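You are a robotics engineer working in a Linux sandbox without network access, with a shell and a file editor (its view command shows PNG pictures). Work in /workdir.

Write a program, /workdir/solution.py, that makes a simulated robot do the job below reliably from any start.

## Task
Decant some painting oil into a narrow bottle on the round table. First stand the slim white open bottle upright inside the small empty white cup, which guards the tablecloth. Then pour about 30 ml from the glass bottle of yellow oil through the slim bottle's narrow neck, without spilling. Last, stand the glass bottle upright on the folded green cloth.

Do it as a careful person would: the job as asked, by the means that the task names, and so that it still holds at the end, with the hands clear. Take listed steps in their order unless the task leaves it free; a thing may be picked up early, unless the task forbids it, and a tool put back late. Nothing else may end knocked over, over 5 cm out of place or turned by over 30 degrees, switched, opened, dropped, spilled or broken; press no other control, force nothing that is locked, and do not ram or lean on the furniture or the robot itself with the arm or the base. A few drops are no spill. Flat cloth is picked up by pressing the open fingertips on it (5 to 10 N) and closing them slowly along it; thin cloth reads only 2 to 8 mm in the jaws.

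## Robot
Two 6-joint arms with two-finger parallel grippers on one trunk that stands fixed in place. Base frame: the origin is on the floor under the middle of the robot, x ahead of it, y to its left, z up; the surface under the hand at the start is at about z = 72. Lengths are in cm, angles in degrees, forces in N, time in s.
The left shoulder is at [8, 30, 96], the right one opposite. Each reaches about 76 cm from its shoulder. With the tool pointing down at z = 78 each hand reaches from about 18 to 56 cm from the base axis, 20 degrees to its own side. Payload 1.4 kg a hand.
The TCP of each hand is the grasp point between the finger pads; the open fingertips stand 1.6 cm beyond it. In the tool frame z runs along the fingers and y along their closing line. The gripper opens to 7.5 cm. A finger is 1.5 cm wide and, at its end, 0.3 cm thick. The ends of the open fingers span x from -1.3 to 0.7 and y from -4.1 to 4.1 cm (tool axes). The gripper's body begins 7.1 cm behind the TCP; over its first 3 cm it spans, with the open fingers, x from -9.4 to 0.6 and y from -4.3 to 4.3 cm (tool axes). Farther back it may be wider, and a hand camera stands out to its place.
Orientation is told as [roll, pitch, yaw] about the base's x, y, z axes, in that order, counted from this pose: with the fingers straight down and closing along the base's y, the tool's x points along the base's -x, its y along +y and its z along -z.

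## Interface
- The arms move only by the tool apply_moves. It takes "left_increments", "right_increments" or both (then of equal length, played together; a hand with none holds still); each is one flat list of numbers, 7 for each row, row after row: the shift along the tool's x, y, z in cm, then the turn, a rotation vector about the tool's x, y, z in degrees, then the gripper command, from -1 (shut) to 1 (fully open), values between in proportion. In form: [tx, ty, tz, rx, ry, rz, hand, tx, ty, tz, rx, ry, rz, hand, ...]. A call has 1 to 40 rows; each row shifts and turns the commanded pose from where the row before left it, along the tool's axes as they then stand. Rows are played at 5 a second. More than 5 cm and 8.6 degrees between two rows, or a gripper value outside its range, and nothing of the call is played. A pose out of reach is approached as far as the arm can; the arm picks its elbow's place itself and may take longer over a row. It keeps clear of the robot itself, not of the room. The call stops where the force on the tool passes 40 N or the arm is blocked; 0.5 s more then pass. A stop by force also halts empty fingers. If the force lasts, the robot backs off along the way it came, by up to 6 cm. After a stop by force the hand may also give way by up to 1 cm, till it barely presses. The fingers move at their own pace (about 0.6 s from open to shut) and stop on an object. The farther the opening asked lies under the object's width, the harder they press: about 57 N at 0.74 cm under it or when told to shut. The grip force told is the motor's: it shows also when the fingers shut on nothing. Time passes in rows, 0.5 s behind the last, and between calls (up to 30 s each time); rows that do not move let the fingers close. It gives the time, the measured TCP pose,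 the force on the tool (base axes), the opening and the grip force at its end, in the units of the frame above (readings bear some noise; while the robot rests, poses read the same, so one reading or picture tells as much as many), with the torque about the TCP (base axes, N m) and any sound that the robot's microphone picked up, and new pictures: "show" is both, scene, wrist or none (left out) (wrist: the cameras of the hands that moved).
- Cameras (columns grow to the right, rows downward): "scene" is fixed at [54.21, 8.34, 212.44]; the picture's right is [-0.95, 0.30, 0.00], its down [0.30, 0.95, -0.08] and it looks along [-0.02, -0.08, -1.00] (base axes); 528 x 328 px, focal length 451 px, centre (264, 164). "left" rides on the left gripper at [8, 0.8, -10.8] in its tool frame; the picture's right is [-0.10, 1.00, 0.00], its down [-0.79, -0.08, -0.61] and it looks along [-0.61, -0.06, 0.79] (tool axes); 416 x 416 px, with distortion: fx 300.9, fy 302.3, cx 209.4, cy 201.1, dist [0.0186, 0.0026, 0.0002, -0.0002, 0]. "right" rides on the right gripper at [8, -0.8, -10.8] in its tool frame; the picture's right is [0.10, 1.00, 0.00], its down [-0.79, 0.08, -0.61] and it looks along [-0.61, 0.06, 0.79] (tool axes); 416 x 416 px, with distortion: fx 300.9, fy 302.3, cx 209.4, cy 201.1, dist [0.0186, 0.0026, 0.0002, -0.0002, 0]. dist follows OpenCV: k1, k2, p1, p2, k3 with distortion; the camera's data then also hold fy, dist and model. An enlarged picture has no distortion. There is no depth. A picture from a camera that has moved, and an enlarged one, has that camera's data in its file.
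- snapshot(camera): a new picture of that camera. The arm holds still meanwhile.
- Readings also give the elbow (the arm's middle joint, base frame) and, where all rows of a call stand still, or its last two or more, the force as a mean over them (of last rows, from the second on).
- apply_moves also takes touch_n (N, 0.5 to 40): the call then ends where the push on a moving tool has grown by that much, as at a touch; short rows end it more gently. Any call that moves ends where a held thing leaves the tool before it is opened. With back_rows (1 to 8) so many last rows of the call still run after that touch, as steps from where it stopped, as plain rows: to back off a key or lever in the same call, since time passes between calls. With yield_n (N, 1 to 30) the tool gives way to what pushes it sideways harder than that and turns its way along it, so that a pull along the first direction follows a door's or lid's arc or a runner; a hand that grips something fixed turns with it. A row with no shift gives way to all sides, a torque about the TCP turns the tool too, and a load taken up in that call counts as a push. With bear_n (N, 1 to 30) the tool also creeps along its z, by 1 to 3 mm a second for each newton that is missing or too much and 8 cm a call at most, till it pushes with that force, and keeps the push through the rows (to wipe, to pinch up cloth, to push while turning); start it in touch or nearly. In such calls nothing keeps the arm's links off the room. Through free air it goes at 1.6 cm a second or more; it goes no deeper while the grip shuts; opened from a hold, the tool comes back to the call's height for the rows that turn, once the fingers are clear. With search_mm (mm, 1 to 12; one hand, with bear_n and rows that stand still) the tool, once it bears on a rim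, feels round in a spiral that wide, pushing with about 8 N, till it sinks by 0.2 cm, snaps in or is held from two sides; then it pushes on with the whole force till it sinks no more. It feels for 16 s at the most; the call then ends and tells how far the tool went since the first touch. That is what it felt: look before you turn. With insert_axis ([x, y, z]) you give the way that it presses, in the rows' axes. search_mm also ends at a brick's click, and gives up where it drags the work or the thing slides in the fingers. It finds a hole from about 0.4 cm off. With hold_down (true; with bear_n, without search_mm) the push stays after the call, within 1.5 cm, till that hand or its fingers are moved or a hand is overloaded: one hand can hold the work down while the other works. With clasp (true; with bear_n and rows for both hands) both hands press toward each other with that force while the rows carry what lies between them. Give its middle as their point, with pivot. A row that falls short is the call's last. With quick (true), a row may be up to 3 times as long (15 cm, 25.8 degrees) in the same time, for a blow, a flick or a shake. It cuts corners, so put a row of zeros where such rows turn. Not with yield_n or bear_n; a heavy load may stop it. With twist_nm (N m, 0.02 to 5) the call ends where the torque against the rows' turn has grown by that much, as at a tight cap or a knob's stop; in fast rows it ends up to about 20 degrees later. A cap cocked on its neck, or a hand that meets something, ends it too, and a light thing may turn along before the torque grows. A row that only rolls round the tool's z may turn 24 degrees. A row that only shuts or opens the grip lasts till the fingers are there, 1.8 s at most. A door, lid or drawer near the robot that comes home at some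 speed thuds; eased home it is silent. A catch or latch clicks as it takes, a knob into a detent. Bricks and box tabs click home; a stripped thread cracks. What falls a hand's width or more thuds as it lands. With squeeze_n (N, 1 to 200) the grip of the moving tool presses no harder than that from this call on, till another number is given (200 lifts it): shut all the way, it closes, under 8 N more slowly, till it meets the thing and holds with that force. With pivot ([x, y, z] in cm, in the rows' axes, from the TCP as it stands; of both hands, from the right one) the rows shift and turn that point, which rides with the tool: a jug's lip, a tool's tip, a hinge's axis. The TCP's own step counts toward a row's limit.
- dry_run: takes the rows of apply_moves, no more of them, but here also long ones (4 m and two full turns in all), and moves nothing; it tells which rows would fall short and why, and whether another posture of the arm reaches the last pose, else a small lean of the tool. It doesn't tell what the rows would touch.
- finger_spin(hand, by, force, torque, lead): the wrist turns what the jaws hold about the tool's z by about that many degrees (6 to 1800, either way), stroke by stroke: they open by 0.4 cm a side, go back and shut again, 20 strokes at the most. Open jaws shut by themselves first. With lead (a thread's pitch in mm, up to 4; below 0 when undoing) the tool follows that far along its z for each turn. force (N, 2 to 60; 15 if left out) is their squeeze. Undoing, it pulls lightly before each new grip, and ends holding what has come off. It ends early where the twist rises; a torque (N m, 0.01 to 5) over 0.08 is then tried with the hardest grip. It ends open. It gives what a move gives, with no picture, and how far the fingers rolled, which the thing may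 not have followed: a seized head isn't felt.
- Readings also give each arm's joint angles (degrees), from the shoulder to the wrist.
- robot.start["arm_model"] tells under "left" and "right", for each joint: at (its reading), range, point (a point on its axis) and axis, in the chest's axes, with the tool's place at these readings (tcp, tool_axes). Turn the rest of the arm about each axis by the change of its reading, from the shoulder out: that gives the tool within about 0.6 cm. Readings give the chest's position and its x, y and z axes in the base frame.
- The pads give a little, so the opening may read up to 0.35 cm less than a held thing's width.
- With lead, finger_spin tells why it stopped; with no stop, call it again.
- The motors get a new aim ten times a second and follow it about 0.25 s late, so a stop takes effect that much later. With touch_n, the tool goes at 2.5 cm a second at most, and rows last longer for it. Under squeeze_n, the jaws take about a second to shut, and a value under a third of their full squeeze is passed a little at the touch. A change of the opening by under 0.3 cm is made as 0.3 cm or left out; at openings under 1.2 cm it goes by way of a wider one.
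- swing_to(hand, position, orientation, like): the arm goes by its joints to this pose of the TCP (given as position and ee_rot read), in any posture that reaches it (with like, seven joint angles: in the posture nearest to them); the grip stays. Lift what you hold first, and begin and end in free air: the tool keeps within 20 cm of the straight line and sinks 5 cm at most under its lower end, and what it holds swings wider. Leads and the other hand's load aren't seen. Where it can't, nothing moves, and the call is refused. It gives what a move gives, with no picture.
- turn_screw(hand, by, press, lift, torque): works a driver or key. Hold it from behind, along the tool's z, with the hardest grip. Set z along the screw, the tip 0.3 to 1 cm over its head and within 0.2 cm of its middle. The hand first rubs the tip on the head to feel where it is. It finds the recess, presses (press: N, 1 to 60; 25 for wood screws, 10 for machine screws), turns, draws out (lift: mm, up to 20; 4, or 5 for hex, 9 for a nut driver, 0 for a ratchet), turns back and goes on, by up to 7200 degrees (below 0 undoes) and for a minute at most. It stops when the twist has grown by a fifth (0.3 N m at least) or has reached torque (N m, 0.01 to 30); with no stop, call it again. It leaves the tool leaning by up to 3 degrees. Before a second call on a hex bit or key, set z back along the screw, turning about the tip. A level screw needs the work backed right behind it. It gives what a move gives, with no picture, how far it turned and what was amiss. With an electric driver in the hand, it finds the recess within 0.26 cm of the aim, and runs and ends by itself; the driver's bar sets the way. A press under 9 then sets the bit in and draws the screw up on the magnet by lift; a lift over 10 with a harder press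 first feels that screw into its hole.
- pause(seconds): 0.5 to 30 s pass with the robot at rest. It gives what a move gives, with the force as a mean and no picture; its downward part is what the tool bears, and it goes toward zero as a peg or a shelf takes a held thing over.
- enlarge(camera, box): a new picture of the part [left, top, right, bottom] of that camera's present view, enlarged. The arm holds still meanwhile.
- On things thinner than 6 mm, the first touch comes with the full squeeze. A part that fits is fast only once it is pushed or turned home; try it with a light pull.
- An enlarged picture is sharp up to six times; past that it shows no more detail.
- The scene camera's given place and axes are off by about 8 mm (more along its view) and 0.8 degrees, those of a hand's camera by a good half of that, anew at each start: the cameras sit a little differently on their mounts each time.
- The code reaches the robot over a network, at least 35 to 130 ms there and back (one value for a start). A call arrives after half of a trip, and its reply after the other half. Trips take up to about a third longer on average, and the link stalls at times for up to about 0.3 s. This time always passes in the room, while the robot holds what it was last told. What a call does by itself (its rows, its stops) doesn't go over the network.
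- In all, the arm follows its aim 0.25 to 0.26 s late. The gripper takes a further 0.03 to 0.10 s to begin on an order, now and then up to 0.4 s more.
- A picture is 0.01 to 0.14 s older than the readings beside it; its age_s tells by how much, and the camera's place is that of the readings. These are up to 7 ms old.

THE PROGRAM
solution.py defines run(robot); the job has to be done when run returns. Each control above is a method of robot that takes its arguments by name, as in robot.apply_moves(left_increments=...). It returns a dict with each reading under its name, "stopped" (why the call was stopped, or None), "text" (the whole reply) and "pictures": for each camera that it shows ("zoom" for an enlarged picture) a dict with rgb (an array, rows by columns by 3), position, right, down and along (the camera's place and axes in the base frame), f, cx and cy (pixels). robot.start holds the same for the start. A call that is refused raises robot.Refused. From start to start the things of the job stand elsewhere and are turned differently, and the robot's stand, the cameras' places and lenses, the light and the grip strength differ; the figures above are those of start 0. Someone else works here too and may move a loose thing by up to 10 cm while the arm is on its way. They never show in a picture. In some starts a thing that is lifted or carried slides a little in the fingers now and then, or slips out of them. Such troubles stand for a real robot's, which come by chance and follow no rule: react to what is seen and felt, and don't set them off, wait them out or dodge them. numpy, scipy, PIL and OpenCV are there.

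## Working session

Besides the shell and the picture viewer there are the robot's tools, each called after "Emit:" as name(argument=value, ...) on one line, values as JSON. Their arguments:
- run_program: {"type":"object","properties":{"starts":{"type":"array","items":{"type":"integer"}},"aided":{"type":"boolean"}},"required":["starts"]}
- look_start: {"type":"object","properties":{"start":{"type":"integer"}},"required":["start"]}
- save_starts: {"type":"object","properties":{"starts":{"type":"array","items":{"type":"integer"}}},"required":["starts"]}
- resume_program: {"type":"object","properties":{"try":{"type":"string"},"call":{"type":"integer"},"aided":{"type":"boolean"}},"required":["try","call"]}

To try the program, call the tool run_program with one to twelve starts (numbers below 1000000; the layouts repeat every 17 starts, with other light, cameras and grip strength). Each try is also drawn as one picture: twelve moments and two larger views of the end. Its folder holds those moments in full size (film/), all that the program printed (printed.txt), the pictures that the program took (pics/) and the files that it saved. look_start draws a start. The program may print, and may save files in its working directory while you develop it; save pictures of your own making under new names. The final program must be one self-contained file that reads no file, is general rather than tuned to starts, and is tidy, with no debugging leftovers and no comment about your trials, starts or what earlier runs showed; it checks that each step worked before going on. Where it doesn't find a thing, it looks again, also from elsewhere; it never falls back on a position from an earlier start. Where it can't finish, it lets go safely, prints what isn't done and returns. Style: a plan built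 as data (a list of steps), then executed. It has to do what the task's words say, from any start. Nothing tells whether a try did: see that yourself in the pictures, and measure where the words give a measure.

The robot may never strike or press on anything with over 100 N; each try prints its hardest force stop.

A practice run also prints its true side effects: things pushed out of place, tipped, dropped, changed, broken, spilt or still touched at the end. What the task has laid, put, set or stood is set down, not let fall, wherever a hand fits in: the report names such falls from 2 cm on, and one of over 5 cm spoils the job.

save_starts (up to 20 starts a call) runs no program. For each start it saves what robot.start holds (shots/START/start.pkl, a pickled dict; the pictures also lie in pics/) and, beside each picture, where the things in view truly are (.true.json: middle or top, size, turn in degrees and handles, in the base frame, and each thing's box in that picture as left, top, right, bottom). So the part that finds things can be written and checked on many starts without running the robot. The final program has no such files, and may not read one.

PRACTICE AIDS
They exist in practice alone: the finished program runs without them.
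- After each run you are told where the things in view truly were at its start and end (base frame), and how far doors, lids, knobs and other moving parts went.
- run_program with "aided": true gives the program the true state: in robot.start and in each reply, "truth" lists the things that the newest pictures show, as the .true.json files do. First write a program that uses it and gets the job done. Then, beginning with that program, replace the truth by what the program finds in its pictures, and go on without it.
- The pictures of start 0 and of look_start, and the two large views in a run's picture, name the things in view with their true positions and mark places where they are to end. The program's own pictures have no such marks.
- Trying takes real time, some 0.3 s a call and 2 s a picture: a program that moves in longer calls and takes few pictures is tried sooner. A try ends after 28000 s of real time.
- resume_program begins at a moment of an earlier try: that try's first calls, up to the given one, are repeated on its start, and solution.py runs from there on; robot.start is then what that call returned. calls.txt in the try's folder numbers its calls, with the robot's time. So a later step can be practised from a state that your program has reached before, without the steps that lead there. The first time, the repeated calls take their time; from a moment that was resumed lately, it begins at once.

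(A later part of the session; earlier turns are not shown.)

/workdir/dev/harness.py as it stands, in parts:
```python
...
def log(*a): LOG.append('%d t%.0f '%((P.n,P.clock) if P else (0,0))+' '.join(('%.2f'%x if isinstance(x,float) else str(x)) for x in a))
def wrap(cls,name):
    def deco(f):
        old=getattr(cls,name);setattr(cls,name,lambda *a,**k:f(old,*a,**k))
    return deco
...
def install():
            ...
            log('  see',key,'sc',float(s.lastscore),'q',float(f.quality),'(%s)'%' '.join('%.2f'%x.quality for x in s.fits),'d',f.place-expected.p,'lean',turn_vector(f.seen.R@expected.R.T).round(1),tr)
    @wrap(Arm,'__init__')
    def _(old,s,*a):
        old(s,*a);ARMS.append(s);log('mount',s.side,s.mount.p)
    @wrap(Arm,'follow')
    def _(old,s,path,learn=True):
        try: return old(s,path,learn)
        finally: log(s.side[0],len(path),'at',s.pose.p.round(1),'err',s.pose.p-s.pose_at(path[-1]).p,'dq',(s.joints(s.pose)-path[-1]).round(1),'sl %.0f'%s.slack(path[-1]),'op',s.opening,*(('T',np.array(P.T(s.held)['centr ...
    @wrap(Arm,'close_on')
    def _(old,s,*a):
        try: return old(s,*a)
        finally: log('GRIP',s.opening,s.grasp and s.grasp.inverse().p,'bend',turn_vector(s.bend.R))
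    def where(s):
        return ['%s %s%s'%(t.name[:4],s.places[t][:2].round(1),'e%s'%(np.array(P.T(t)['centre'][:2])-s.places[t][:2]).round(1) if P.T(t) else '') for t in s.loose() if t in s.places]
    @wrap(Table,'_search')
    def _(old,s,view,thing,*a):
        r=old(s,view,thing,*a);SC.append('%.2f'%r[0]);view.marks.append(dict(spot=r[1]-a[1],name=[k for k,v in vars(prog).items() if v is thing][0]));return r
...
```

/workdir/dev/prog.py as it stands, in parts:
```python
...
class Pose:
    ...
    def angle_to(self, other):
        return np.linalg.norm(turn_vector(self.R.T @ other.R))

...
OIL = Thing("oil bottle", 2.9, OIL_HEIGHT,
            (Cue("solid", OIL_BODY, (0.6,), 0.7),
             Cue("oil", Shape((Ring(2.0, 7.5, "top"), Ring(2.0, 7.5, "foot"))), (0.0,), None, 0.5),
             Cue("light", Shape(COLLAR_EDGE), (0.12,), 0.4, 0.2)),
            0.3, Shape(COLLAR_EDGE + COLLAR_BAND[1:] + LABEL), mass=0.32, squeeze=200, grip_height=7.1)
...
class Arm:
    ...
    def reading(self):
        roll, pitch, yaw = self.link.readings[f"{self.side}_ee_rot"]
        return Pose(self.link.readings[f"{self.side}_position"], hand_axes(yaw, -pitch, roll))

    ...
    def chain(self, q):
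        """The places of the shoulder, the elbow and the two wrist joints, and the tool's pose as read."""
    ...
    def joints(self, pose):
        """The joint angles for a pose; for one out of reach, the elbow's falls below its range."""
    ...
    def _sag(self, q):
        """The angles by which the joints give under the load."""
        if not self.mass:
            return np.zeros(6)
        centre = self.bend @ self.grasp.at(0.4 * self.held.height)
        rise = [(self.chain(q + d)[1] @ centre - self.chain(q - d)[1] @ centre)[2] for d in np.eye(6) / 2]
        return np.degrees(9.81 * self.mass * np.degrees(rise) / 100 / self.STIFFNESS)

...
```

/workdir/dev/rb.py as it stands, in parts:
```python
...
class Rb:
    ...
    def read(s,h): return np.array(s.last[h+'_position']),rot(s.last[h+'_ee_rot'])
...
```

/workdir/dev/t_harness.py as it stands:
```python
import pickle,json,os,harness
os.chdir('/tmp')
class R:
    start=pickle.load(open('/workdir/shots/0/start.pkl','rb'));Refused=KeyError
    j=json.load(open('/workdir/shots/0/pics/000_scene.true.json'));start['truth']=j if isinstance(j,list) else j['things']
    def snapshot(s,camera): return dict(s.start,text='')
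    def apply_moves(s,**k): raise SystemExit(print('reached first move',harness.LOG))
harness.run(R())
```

```bash
cd /workdir/dev; python - <<'E'
s=open('harness.py').read()
s=s.replace("""    @wrap(Arm,'close_on')""","""    @wrap(Arm,'_play')
    def _(old,s,commands,**k):
        try: return old(s,commands,**k)
        finally:
            if s.held is OIL and s.mass:
                c=commands[-1];r=s.link.readings
                log('  GAP %.1f cm %.1f'%(c.angle_to(s.reading),np.linalg.norm(c.p-s.reading.p)),'lead %.1f'%c.angle_to(s.chain(s.aim)[1]),'q',(s.joints(c@s.bend)-s.joints(s.pose)).round(1),'sag',s._sag(s.aim).round(1),'trim',s.trim[0,1:4].round(1),s.trim[1,1:4].round(1),'F',r['right_ft_force'])
    @wrap(Arm,'close_on')""")
open('harness.py','w').write(s)
E
python t_harness.py | cut -c1-100; grep -n "blocked\|Blocked" -r ../runs/*/printed.txt | cut -c1-150 | head -20; ls ../runs/005*; 
```

```text
reached first move ['0 t0   see FINGERS sc 0.97 q 0.99 (0.19 0.99) d [ 0.42  0.52 -0.37] lean [ 0. -
../runs/005_start15/printed.txt:50:35 76 r t 56.5 err [-0.79 -0.44 -2.68] q [ 26.  55.  73. -13. -10.  92.] dq [-0.1  0.9  0.5  3.1  0.1 -0.4] op 5.71
../runs/008_start15/printed.txt:16:5 dt 1.3 gap 9.68 ang 14.0 mv 2.62 [ 0.2 -3.2 -2.7 -7.9  0.   1.1] [0.8, -0.3, -1.7] stopped in row 1 (right hand):
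../runs/008_start15/printed.txt:19:1 dt 1.3 gap 5.99 ang 8.7 mv 2.50 [-0.  -2.3 -1.1 -5.3  0.2  0.6] [0.9, 0.9, -0.8] stopped in row 1 (right hand): t
../runs/008_start15/printed.txt:25:4 dt 1.3 gap 6.54 ang 8.6 mv 2.72 [ 0.1 -1.8 -3.3 -3.5  0.1  0.6] [0.1, -0.4, -0.6] stopped in row 1 (right hand): 
../runs/008_start15/printed.txt:36:4 dt 1.3 gap 12.66 ang 16.9 mv 2.44 [  0.1  -1.3 -10.1  -5.3   0.1   1.7] [2.0, 0.2, -1.4] stopped in row 1 (right 
../runs/008_start15/printed.txt:41:3 dt 1.2 gap 7.77 ang 10.3 mv 2.21 [ 0.1 -0.4 -6.9 -2.9  0.2  0.6] [1.5, -0.1, -1.5] stopped in row 1 (right hand):
../runs/008_start15/printed.txt:45:2 dt 1.3 gap 6.28 ang 8.3 mv 2.85 [ 0.1 -1.5 -3.5 -3.3  0.2  0.4] [2.7, 0.5, -0.8] stopped in row 1 (right hand): t
../runs/016_start1/printed.txt:9:prog.Trouble: stopped in row 3 (right hand): the arm was blocked; the commanded pose is now the measured one
../runs/028_start103/printed.txt:1:setback: stopped in row 30 (right hand): the arm was blocked; the commanded pose is now the measured one
../runs/028_start103/printed.txt:2:pouring is broken off: stopped in row 3 (right hand): the arm was blocked; the commanded pose is now the measured o
../runs/028_start103/printed.txt:3:setback: stopped in row 6 (right hand): the arm was blocked; the commanded pose is now the measured one
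calls.txt
film
film.png
log.pkl
pics
printed.txt
solution.py
```

Emit:
run_program(starts=[103], aided=true)

```text
start 103: the program ran to its end; ended at 418 s after 144 calls; force stops 0; side effects: none; picture: runs/029_start103/film.png
truly, at the start (base frame, cm): empty varnish bottle middle [61.9, 24.3, 79.5], turned 75.0 degrees; mixing cup top [56.1, 16.1, 72.4], turned 48.0 degrees; linseed oil bottle middle [40.6, -0.8, 79.1], turned -131.0 degrees; folded cleaning cloth middle [53.7, -14.2, 73.0], turned -89.0 degrees; water tub middle [50.3, -41.3, 78.2], turned -153.0 degrees; mixing cup middle [56.1, 16.1, 75.5], turned 48.0 degrees; paint tube middle [65.2, -30.9, 72.7], turned 130.0 degrees; paint tube middle [66.8, -32.6, 72.7], turned 130.0 degrees; tube cap middle [68.8, -27.8, 73.1], turned 130.0 degrees; paint tube middle [68.4, -34.3, 72.7], turned 130.0 degrees; white bottle cap middle [33.9, 1.4, 73.1], turned -135.0 degrees; narrow white paintbrush middle [72.8, 28.8, 79.2], turned -157.0 degrees; tube cap middle [70.4, -29.6, 73.1], turned 130.0 degrees; paint tube middle [69.7, -36.3, 72.7], turned 130.0 degrees; tube cap middle [72.0, -31.3, 73.1], turned 130.0 degrees; red brush pot middle [73.8, 30.3, 77.0], turned -135.0 degrees
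truly, at the end (base frame, cm): empty varnish bottle middle [54.6, 17.3, 79.6], turned 26.0 degrees; mixing cup top [56.2, 16.1, 72.4], turned 48.0 degrees; linseed oil bottle middle [40.6, -0.5, 79.1], turned -129.0 degrees; folded cleaning cloth middle [53.7, -14.2, 73.0], turned -89.0 degrees; water tub middle [50.3, -41.3, 78.2], turned -153.0 degrees; mixing cup middle [56.2, 16.1, 75.5], turned 48.0 degrees; white bottle cap middle [33.9, 1.4, 73.1], turned -135.0 degrees; paint tube middle [65.2, -30.9, 72.7], turned 130.0 degrees; paint tube middle [66.8, -32.6, 72.7], turned 130.0 degrees
truly, parts that move: charcoal box tray slides from 0 (shut) to 82 (open) mm: 0 at the start, 0 to 0 on the way, 0 at the end
setback: stopped in row 4 (right hand): the arm was blocked; the commanded pose is now the measured one
setback: the slim bottle's neck is not where it was expected
setback: the slim bottle's neck is not where it was expected
setback: the slim bottle's neck is not where it was expected
setback: the slim bottle's neck is not where it was expected
not done: pour 30 ml into the slim bottle; stand the oil bottle on the cloth; take the hands clear
```

```bash
cd /workdir/dev; grep -E "GAP|TEXT|MOVED| r [0-9]+ at" ../runs/029_start103/trace.txt | cut -c1-200 | sed -n 6,70p; grep -B6 -A1 "stopped" ../runs/008_start15/printed.txt | cut -c1-110
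```

```text
47 t99   GAP 3.3 cm 1.6 lead 3.8 q [ 0.  -0.8 -0.6 -0.5  2.6 -0.1] sag [ 0.  -0.9 -0.6 -0.9  2.6  0.1] trim [-0.1 -0.2 -0. ] [ 0.2 -0.3 -0. ] F [-1.2, 0.4, -3.0]
47 t99 r 9 at [39.7  0.3 86.9] err [0.18 0.08 0.22] dq [-0.  -0.1 -0.1 -0.4  0.2  0.1] sl 13 op 5.65 T [40.5 -0.6 86.4] 1
55 t116   GAP 4.9 cm 2.9 lead 4.3 q [-0.1 -1.5 -1.2 -1.8  2.1  0.1] sag [ 0.  -1.2 -0.8 -2.   1.9  0.3] trim [-0.  -0.1  0.1] [ 0.2 -0.3  0.2] F [4.3, 1.7, -3.6]
56 t122   GAP 6.8 cm 4.6 lead 6.6 q [-0.1 -1.7 -0.9 -4.2  0.5  0.5] sag [ 0.  -1.6 -1.  -4.1  0.3  0.6] trim [-0.  -0.1  0.1] [ 0.2 -0.3  0.2] F [3.7, 2.1, -5.5]
56 t122 r 50 at [63.9 13.4 89.6] err [-0.03  0.09 -0.13] dq [ 0.1  0.2 -0.3  0.3 -0.1  0.1] sl 13 op 5.62 T [64.6 12.5 87.1] 59
59 t126   GAP 7.1 cm 5.0 lead 6.6 q [-0.1 -2.1 -0.8 -4.2  0.4  0.4] sag [ 0.  -1.6 -1.1 -4.2  0.2  0.6] trim [-0.1  0.  -0.1] [ 0.1 -0.1  0.1] F [5.6, 4.0, -3.6]
59 t126 r 4 at [63.  14.5 89.8] err [-0.03  0.04 -0.59] dq [ 0.1  0.6 -0.2  0.1 -0.1  0.1] sl 16 op 5.62 T [63.9 13.5 87.3] 64
62 t129   GAP 6.6 cm 4.6 lead 6.7 q [-0.1 -2.  -0.4 -4.1  0.4  0.5] sag [ 0.  -1.6 -1.1 -4.2  0.2  0.6] trim [-0.3  0.1 -0.2] [-0.3  0.1  0.1] F [2.4, 2.0, -4.5]
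62 t129 r 3 at [63.1 14.7 90.1] err [ 0.05  0.12 -0.07] dq [ 0.1  0.4 -0.5  0.  -0.2 -0. ] sl 17 op 5.62 T [64.  13.7 87.5] 69
65 t131 MOVED empty varnish bottle [56.8 16.1 79.9] -> [54.  17.3 79.6] tilt 33
65 t131 MOVED mixing cup [56.1 16.1 75.5] -> [55.9 16.2 75.7] tilt 4
65 t131    TEXT stopped in row 4 (right hand): the arm was blocked; the commanded pose is now the measured one
65 t131   GAP 11.2 cm 7.3 lead 11.2 q [-0.1 -2.2 -1.9 -7.1  0.5  0.3] sag [ 0.  -1.6 -1.  -4.2  0.2  0.6] trim [-0.4  0.2 -0.2] [-0.5  0.4  0.1] F [0.3, -0.1, -0.4]
65 t131 r 2 at [62.3 14.1 87.4] err [-0.68 -0.51 -2.61] dq [ 0.   0.4  1.3  2.9 -0.2  0.2] sl 18 op 5.62 T [63.2 13.1 85.2] 67
66 t134 MOVED empty varnish bottle [54.  17.3 79.6] -> [54.6 17.3 79.6] tilt 29
66 t134 MOVED mixing cup [55.9 16.2 75.7] -> [56.2 16.1 75.5] tilt 0
66 t134   GAP 8.5 cm 6.5 lead 6.7 q [ 0.  -2.3 -2.5 -3.5  0.4  1. ] sag [ 0.  -1.6 -1.1 -4.1  0.3  0.6] trim [-0.4  0.2 -0.2] [-0.5  0.4  0.1] F [-6.0, -4.3, -3.0]
66 t134 r 7 at [62.3 14.4 90.4] err [-0.37 -0.35 -1.81] dq [-0.1  0.4  1.8 -0.5  0.1 -0.5] sl 12 op 5.62 T [63.1 13.4 88. ] 58
69 t149   GAP 6.2 cm 3.8 lead 5.2 q [-0.2 -1.6 -1.5 -2.9  2.7  1. ] sag [ 0.  -1.2 -0.8 -2.6  1.4  0.4] trim [-0.6 -0.4 -0. ] [-0.6  0.1  0.4] F [-5.1, -0.4, -5.1]
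70 t156   GAP 4.8 cm 2.1 lead 3.7 q [ 0.  -0.8 -0.9 -1.4  4.1  0.9] sag [ 0.  -0.6 -0.5 -0.8  2.7  0.1] trim [-0.6 -0.4 -0. ] [-0.6  0.1  0.4] F [-3.5, 1.4, -3.0]
70 t156 r 61 at [ 36.9 -21.3  90.6] err [-0.25 -0.15 -0.27] dq [-0.  -0.4  0.2  0.8 -1.3 -0.7] sl 14 op 5.62 T [ 37.5 -21.5  90.5] 0
77 t171   GAP 4.8 cm 2.7 lead 4.6 q [-0.1 -1.7 -1.1 -1.3  3.   0.3] sag [ 0.  -0.9 -0.7 -1.7  2.1  0.2] trim [-0.4 -0.4 -0.2] [-0.5 -0.  -0.1] F [-0.7, 0.2, -4.7]
78 t177   GAP 6.5 cm 4.9 lead 6.7 q [-0.  -2.2 -1.5 -2.8  1.2  1. ] sag [ 0.  -1.5 -1.  -3.6  0.7  0.5] trim [-0.4 -0.4 -0.2] [-0.5 -0.  -0.1] F [6.8, 3.2, -4.0]
79 t182   GAP 7.0 cm 5.3 lead 6.7 q [-0.2 -1.9 -1.8 -3.2  0.9  0.7] sag [ 0.  -1.6 -1.  -4.1  0.3  0.6] trim [-0.4 -0.4 -0.2] [-0.5 -0.  -0.1] F [2.0, 1.8, -3.0]
79 t182 r 71 at [63.7 13.3 89. ] err [-0.23  0.07 -0.72] dq [ 0.2  0.3  0.7 -0.7 -0.   0.3] sl 13 op 5.62 T [64.5 12.3 86.7] 58
81 t186   GAP 6.9 cm 5.2 lead 6.6 q [ 0.  -2.  -1.6 -3.3  0.7  0.8] sag [ 0.  -1.6 -1.  -4.1  0.3  0.6] trim [-0.5 -0.6  0.2] [-0.7 -0.5  0.2] F [-0.7, 0.2, -1.7]
81 t186 r 3 at [63.9 13.2 87.7] err [-0.01 -0.12 -0.52] dq [-0.1  0.4  0.2 -0.3  0.1 -0. ] sl 13 op 5.62 T [64.7 12.2 85.4] 58
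85 t203   GAP 7.2 cm 5.4 lead 6.8 q [-0.2 -2.2 -2.  -3.   1.4  0.7] sag [ 0.  -1.5 -1.  -3.6  0.7  0.5] trim [-0.6 -0.7  0.3] [-0.9 -0.6  0.2] F [1.5, 0.8, -3.6]
86 t209   GAP 5.0 cm 2.9 lead 5.0 q [-0.  -1.6 -1.1 -1.7  3.1  1. ] sag [ 0.  -0.9 -0.7 -1.8  2.   0.2] trim [-0.6 -0.7  0.3] [-0.9 -0.6  0.2] F [-3.1, 1.3, -3.4]
87 t214   GAP 4.6 cm 2.1 lead 4.3 q [ 0.  -0.9 -0.9 -0.9  4.1  0.9] sag [ 0.  -0.6 -0.5 -0.9  2.6  0.1] trim [-0.6 -0.7  0.3] [-0.9 -0.6  0.2] F [-3.1, 1.7, -1.9]
87 t214 r 69 at [ 37.1 -21.2  90.9] err [ 0.1  -0.16  0.05] dq [-0.  -0.4 -0.2  0.3 -0.9 -0.5] sl 13 op 5.62 T [ 37.8 -21.4  90.8] 1
93 t228   GAP 4.9 cm 2.6 lead 4.9 q [ 0.  -1.5 -0.8 -1.9  3.2  0.8] sag [ 0.  -0.9 -0.7 -1.8  2.1  0.2] trim [-0.3 -0.6  0.3] [-0.8 -0.5  0.1] F [1.4, 0.6, -4.7]
94 t233   GAP 6.5 cm 4.8 lead 6.7 q [-0.1 -1.9 -1.9 -2.7  1.2  0.7] sag [ 0.  -1.5 -1.  -3.6  0.7  0.5] trim [-0.3 -0.6  0.3] [-0.8 -0.5  0.1] F [4.9, 2.7, -2.2]
95 t239   GAP 6.9 cm 5.2 lead 6.6 q [-0.1 -1.9 -1.6 -3.4  1.   0.7] sag [ 0.  -1.6 -1.  -4.1  0.3  0.6] trim [-0.3 -0.6  0.3] [-0.8 -0.5  0.1] F [2.6, 2.2, -2.2]
95 t239 r 71 at [63.8 13.5 89. ] err [-0.17  0.1  -0.48] dq [ 0.1  0.3  0.2 -0.2  0.2  0.3] sl 13 op 5.62 T [64.5 12.5 86.8] 57
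97 t242   GAP 6.9 cm 4.9 lead 6.7 q [-0.1 -1.7 -1.6 -3.6  0.9  0.7] sag [ 0.  -1.6 -1.  -4.1  0.3  0.6] trim [-0.4 -0.7  0.4] [-1.  -0.6  0.1] F [-3.6, -2.8, -1.3]
97 t242 r 3 at [63.8 13.5 88.2] err [-0.14  0.08 -0.04] dq [ 0.1 -0.1  0.2  0.1  0.2  0.1] sl 13 op 5.62 T [64.6 12.4 85.9] 58
101 t260   GAP 7.2 cm 5.2 lead 6.6 q [-0.2 -2.4 -1.3 -3.6  1.   1. ] sag [ 0.  -1.5 -1.  -3.6  0.7  0.5] trim [-0.4 -0.7  0.3] [-0.9 -0.7  0.1] F [-1.5, -0.9, -4.6]
102 t265   GAP 5.0 cm 3.0 lead 5.1 q [-0.2 -1.6 -1.5 -1.4  3.   0.9] sag [ 0.  -0.9 -0.7 -1.8  2.   0.2] trim [-0.4 -0.7  0.3] [-0.9 -0.7  0.1] F [-5.0, 0.7, -3.7]
103 t271   GAP 4.5 cm 1.9 lead 4.5 q [-0.2 -0.7 -0.8 -0.9  4.   0.4] sag [ 0.  -0.6 -0.5 -0.9  2.6  0.1] trim [-0.4 -0.7  0.3] [-0.9 -0.7  0.1] F [-1.5, 1.6, -3.0]
103 t271 r 70 at [ 37.3 -21.1  91.1] err [ 0.23 -0.08  0.27] dq [ 0.1 -0.5 -0.4  0.2 -0.5  0. ] sl 13 op 5.62 T [ 37.9 -21.3  91. ] 1
109 t285   GAP 4.8 cm 2.6 lead 5.0 q [-0.  -1.5 -0.8 -1.6  3.2  0.7] sag [ 0.  -0.9 -0.7 -1.8  2.1  0.2] trim [-0.1 -0.6  0.2] [-0.8 -0.5 -0. ] F [-2.6, -0.2, -2.8]
110 t291   GAP 6.9 cm 4.9 lead 6.6 q [-0.2 -1.7 -2.  -3.1  1.3  0.8] sag [ 0.  -1.5 -1.  -3.6  0.7  0.5] trim [-0.1 -0.6  0.2] [-0.8 -0.5 -0. ] F [-10.4, -4.8, -3.5]
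111 t296   GAP 6.8 cm 4.9 lead 6.7 q [-0.1 -1.8 -1.4 -3.6  1.   0.7] sag [ 0.  -1.6 -1.  -4.1  0.3  0.6] trim [-0.1 -0.6  0.2] [-0.8 -0.5 -0. ] F [0.3, -0.4, -3.4]
111 t296 r 71 at [63.9 13.4 89.4] err [-0.05  0.04 -0.15] dq [-0.   0.2 -0.  -0.   0.2  0.1] sl 13 op 5.62 T [64.6 12.4 87.1] 58
113 t301   GAP 7.1 cm 5.1 lead 6.8 q [-0.2 -2.  -1.1 -4.   1.   0.7] sag [ 0.  -1.6 -1.  -4.1  0.3  0.6] trim [-0.1 -0.6  0.3] [-0.9 -0.4 -0. ] F [5.1, 3.0, -3.0]
113 t301 r 3 at [63.8 13.4 87.9] err [-0.07  0.06 -0.31] dq [ 0.   0.3 -0.3  0.3  0.1  0.1] sl 13 op 5.62 T [64.6 12.4 85.6] 57
117 t319   GAP 7.5 cm 5.7 lead 6.8 q [-0.1 -2.5 -2.  -3.2  0.8  1. ] sag [ 0.  -1.5 -1.  -3.6  0.7  0.5] trim [-0.2 -0.5  0.1] [-1.1 -0.3 -0.1] F [-5.6, -1.6, -4.5]
118 t325   GAP 5.0 cm 3.0 lead 5.1 q [-0.1 -2.  -1.  -1.6  3.   0.9] sag [ 0.  -0.9 -0.7 -1.8  2.   0.2] trim [-0.2 -0.5  0.1] [-1.1 -0.3 -0.1] F [0.1, 0.4, -3.5]
119 t330   GAP 4.7 cm 2.0 lead 4.5 q [-0.1 -1.3 -0.5 -1.3  3.8  0.4] sag [ 0.  -0.6 -0.5 -0.9  2.6  0.1] trim [-0.2 -0.5  0.1] [-1.1 -0.3 -0.1] F [2.6, -2.2, -4.7]
119 t330 r 69 at [ 37.2 -21.1  90.9] err [ 0.13 -0.06  0.05] dq [ 0.   0.1 -0.4  0.3 -0.3 -0. ] sl 13 op 5.62 T [ 37.8 -21.3  90.8] 1
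125 t345   GAP 5.0 cm 2.6 lead 5.1 q [-0.1 -1.7 -0.4 -2.1  3.2  0.6] sag [ 0.  -0.9 -0.7 -1.8  2.1  0.2] trim [-0.3 -0.4 -0. ] [-1.1 -0.  -0.3] F [-4.4, 0.5, -3.9]
126 t351   GAP 6.2 cm 4.5 lead 6.8 q [-0.2 -1.8 -1.6 -2.8  1.2  0.8] sag [ 0.  -1.5 -1.  -3.6  0.7  0.5] trim [-0.3 -0.4 -0. ] [-1.1 -0.  -0.3] F [-4.2, -1.3, -1.5]
127 t356   GAP 6.9 cm 5.0 lead 6.7 q [-0.2 -1.8 -1.6 -3.5  1.   0.7] sag [ 0.  -1.6 -1.  -4.1  0.3  0.6] trim [-0.3 -0.4 -0. ] [-1.1 -0.  -0.3] F [-9.1, -6.0, -1.4]
127 t356 r 71 at [63.7 13.3 89.2] err [-0.16  0.03 -0.36] dq [ 0.1  0.1  0.6 -0.4  0.2  0. ] sl 13 op 5.62 T [64.5 12.3 86.9] 57
129 t361   GAP 6.5 cm 4.9 lead 6.8 q [-0.1 -1.6 -1.9 -2.9  0.7  1. ] sag [ 0.  -1.6 -1.  -4.1  0.3  0.6] trim [-0.3 -0.6  0.2] [-1.2 -0.3 -0.2] F [-5.5, -2.4, -2.1]
129 t361 r 3 at [63.8 13.2 88.2] err [-0.06 -0.06 -0.04] dq [-0.1 -0.1  0.6 -0.7  0.4 -0.2] sl 13 op 5.62 T [64.6 12.2 86. ] 58
133 t380   GAP 7.5 cm 5.5 lead 6.7 q [-0.2 -2.5 -1.6 -3.5  0.9  0.9] sag [ 0.  -1.5 -1.  -3.6  0.7  0.5] trim [-0.3 -0.7  0.7] [-1.1 -0.7  0. ] F [-3.3, -1.2, -4.3]
134 t385   GAP 5.1 cm 3.0 lead 5.0 q [-0.3 -1.8 -1.2 -1.6  3.   0.6] sag [ 0.  -0.9 -0.7 -1.8  2.   0.2] trim [-0.3 -0.7  0.7] [-1.1 -0.7  0. ] F [2.9, -0.3, -3.9]
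135 t391   GAP 4.7 cm 2.1 lead 4.4 q [-0.1 -1.1 -0.9 -1.   3.8  0.5] sag [ 0.  -0.6 -0.5 -0.9  2.6  0.1] trim [-0.3 -0.7  0.7] [-1.1 -0.7  0. ] F [1.0, -1.3, -3.5]
135 t391 r 69 at [ 37.1 -21.1  90.9] err [ 0.07 -0.06  0.06] dq [ 0.  -0.2 -0.3  0.5 -0.5 -0.1] sl 13 op 5.62 T [ 37.7 -21.2  90.8] 1
136 t398   GAP 4.0 cm 2.6 lead 4.7 q [-0.  -1.9 -0.8 -0.2  3.   0.2] sag [ 0.  -0.9 -0.5 -0.8  2.7  0.1] trim [-0.2 -0.6  0.5] [-1.  -0.5 -0.3] F [-1.3, -1.2, -3.0]
136 t398 r 27 at [39.7  0.3 85.4] err [0.19 0.09 0.04] dq [-0.1  0.4 -0.3 -0.5  0.6  0.2] sl 16 op 5.62 T [40.6 -0.7 85.1] 2
137 t400   GAP 4.7 cm 2.9 lead 4.3 q [ 0.1 -2.1 -0.6 -0.8  3.6  0.6] sag [ 0.  -0.9 -0.5 -0.8  2.7  0.1] trim [-0.3 -0.5  0.7] [-1.3 -0.4  0. ] F [1.5, -0.1, -4.2]
137 t400 r 7 at [39.6  0.1 79.7] err [ 0.08 -0.12 -0.24] dq [-0.2  0.4 -0.3  0.3 -0.2 -0.3] sl 16 op 5.62 T [40.4 -0.9 79.4] 2
[ 10.  62.  58.  -8.  -5. 108.] [0, -0.3, -0.3, -0.3, 0, 0]
0 dt 0.7 gap 4.03 ang 6.3 mv 0.16 [ 0.1 -1.2 -0.8 -4.2  0.   0.5] [-3.4, -0.6, -2.6] 
1 dt 0.8 gap 4.90 ang 7.2 mv 0.11 [ 0.1 -1.6 -1.3 -4.2  0.1  0.5] [6.8, 0.9, -3.3] 
2 dt 0.8 gap 5.50 ang 7.7 mv 0.15 [ 0.1 -1.8 -1.8 -4.   0.1  0.5] [-2.4, -0.5, -3.3] 
3 dt 0.8 gap 5.89 ang 8.2 mv 0.36 [ 0.1 -2.  -1.8 -4.3 -0.1  0.5] [-5.0, -0.7, -4.2] 
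4 dt 0.8 gap 6.33 ang 8.6 mv 0.33 [ 0.1 -2.3 -1.8 -4.3  0.1  0.7] [9.8, 1.2, -5.7] 
5 dt 1.3 gap 9.68 ang 14.0 mv 2.62 [ 0.2 -3.2 -2.7 -7.9  0.   1.1] [0.8, -0.3, -1.7] stopped in row 1 (right h
[ 10.  62.  58.  -8.  -5. 108.] [0, -0.6, -0.6, -0.6, 0, 0]
0 dt 0.8 gap 1.99 ang 2.4 mv 0.18 [-0.  -1.  -0.3 -1.1  0.1  0.3] [-4.4, -1.6, -2.7] 
1 dt 1.3 gap 5.99 ang 8.7 mv 2.50 [-0.  -2.3 -1.1 -5.3  0.2  0.6] [0.9, 0.9, -0.8] stopped in row 1 (right han
[ 10.  62.  58.  -8.  -5. 108.] [0, -0.1, -0.1, -0.1, 0, 0]
0 dt 0.8 gap 3.00 ang 2.8 mv 0.17 [ 0.2 -0.8 -2.7  0.7  0.1  0.2] [14.8, 3.4, -4.2] 
1 dt 0.8 gap 3.29 ang 3.2 mv 0.13 [ 0.1 -1.  -2.7  0.5  0.3  0.2] [4.9, 1.5, -4.8] 
2 dt 0.8 gap 3.44 ang 3.2 mv 0.10 [ 0.2 -1.  -2.9  0.7 -0.   0.3] [5.1, 0.7, -4.0] 
3 dt 0.7 gap 3.57 ang 3.5 mv 0.13 [ 0.2 -1.  -2.9  0.4 -0.1  0.2] [-8.1, -1.3, -4.3] 
4 dt 1.3 gap 6.54 ang 8.6 mv 2.72 [ 0.1 -1.8 -3.3 -3.5  0.1  0.6] [0.1, -0.4, -0.6] stopped in row 1 (right ha
[ 10.  62.  58.  -8.  -5. 108.] [0, -0.6, 0, -0.6, 0, -0.5]
--
rest dt 2.0 gap 9.78 ang 11.9 mv 0.09 [ 0.1 -3.1 -5.2 -3.5  0.2  0.8] [5.3, 0.8, -5.1] 
[ 10.  72.  36.   2.  -5. 108.] [0, -0.3, -0.3, -0.3, 0, 0]
0 dt 0.8 gap 8.30 ang 10.5 mv 0.07 [ 0.1  0.3 -9.4 -1.2  0.4  1.2] [10.1, 1.4, -3.0] 
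1 dt 0.9 gap 8.85 ang 11.1 mv 0.28 [ 0.   0.1 -9.6 -1.5  0.1  1.3] [1.1, -0.9, -1.6] 
2 dt 0.7 gap 9.46 ang 11.9 mv 0.15 [ 0.1 -0.2 -9.8 -1.7  0.1  1.3] [-5.6, -0.9, -3.4] 
3 dt 0.8 gap 9.47 ang 11.5 mv 0.77 [ 0.1 -0.4 -9.7 -1.2  0.1  1.3] [8.9, 1.3, -2.5] 
4 dt 1.3 gap 12.66 ang 16.9 mv 2.44 [  0.1  -1.3 -10.1  -5.3   0.1   1.7] [2.0, 0.2, -1.4] stopped in row 1 (r
[ 10.  72.  36.   2.  -5. 108.] [0, -0.6, -0.6, -0.6, 0, 0]
0 dt 0.8 gap 2.01 ang 2.4 mv 0.13 [ 0.2  1.6 -5.2  1.3  0.1  0.2] [-12.8, -1.9, -4.0] 
1 dt 0.8 gap 3.06 ang 3.3 mv 0.48 [ 0.2  0.9 -5.4  1.2  0.1  0.2] [-5.9, -0.5, -4.0] 
2 dt 0.8 gap 4.04 ang 4.1 mv 0.56 [ 0.1  0.3 -5.8  1.4  0.2  0.1] [16.0, 2.1, -4.3] 
3 dt 1.2 gap 7.77 ang 10.3 mv 2.21 [ 0.1 -0.4 -6.9 -2.9  0.2  0.6] [1.5, -0.1, -1.5] stopped in row 1 (right h
[ 10.  72.  36.   2.  -5. 108.] [0, -0.1, -0.1, -0.1, 0, 0]
0 dt 0.8 gap 2.98 ang 2.9 mv 0.23 [ 0.  -0.9 -2.2  0.3  0.5  0.1] [10.9, 1.6, -5.1] 
1 dt 0.8 gap 3.18 ang 3.0 mv 0.13 [ 0.  -0.9 -2.6  0.5  0.1  0.1] [12.7, 1.8, -3.9] 
2 dt 1.3 gap 6.28 ang 8.3 mv 2.85 [ 0.1 -1.5 -3.5 -3.3  0.2  0.4] [2.7, 0.5, -0.8] stopped in row 1 (right han
[ 10.  72.  36.   2.  -5. 108.] [0, -0.6, 0, -0.6, 0, -0.5]
```

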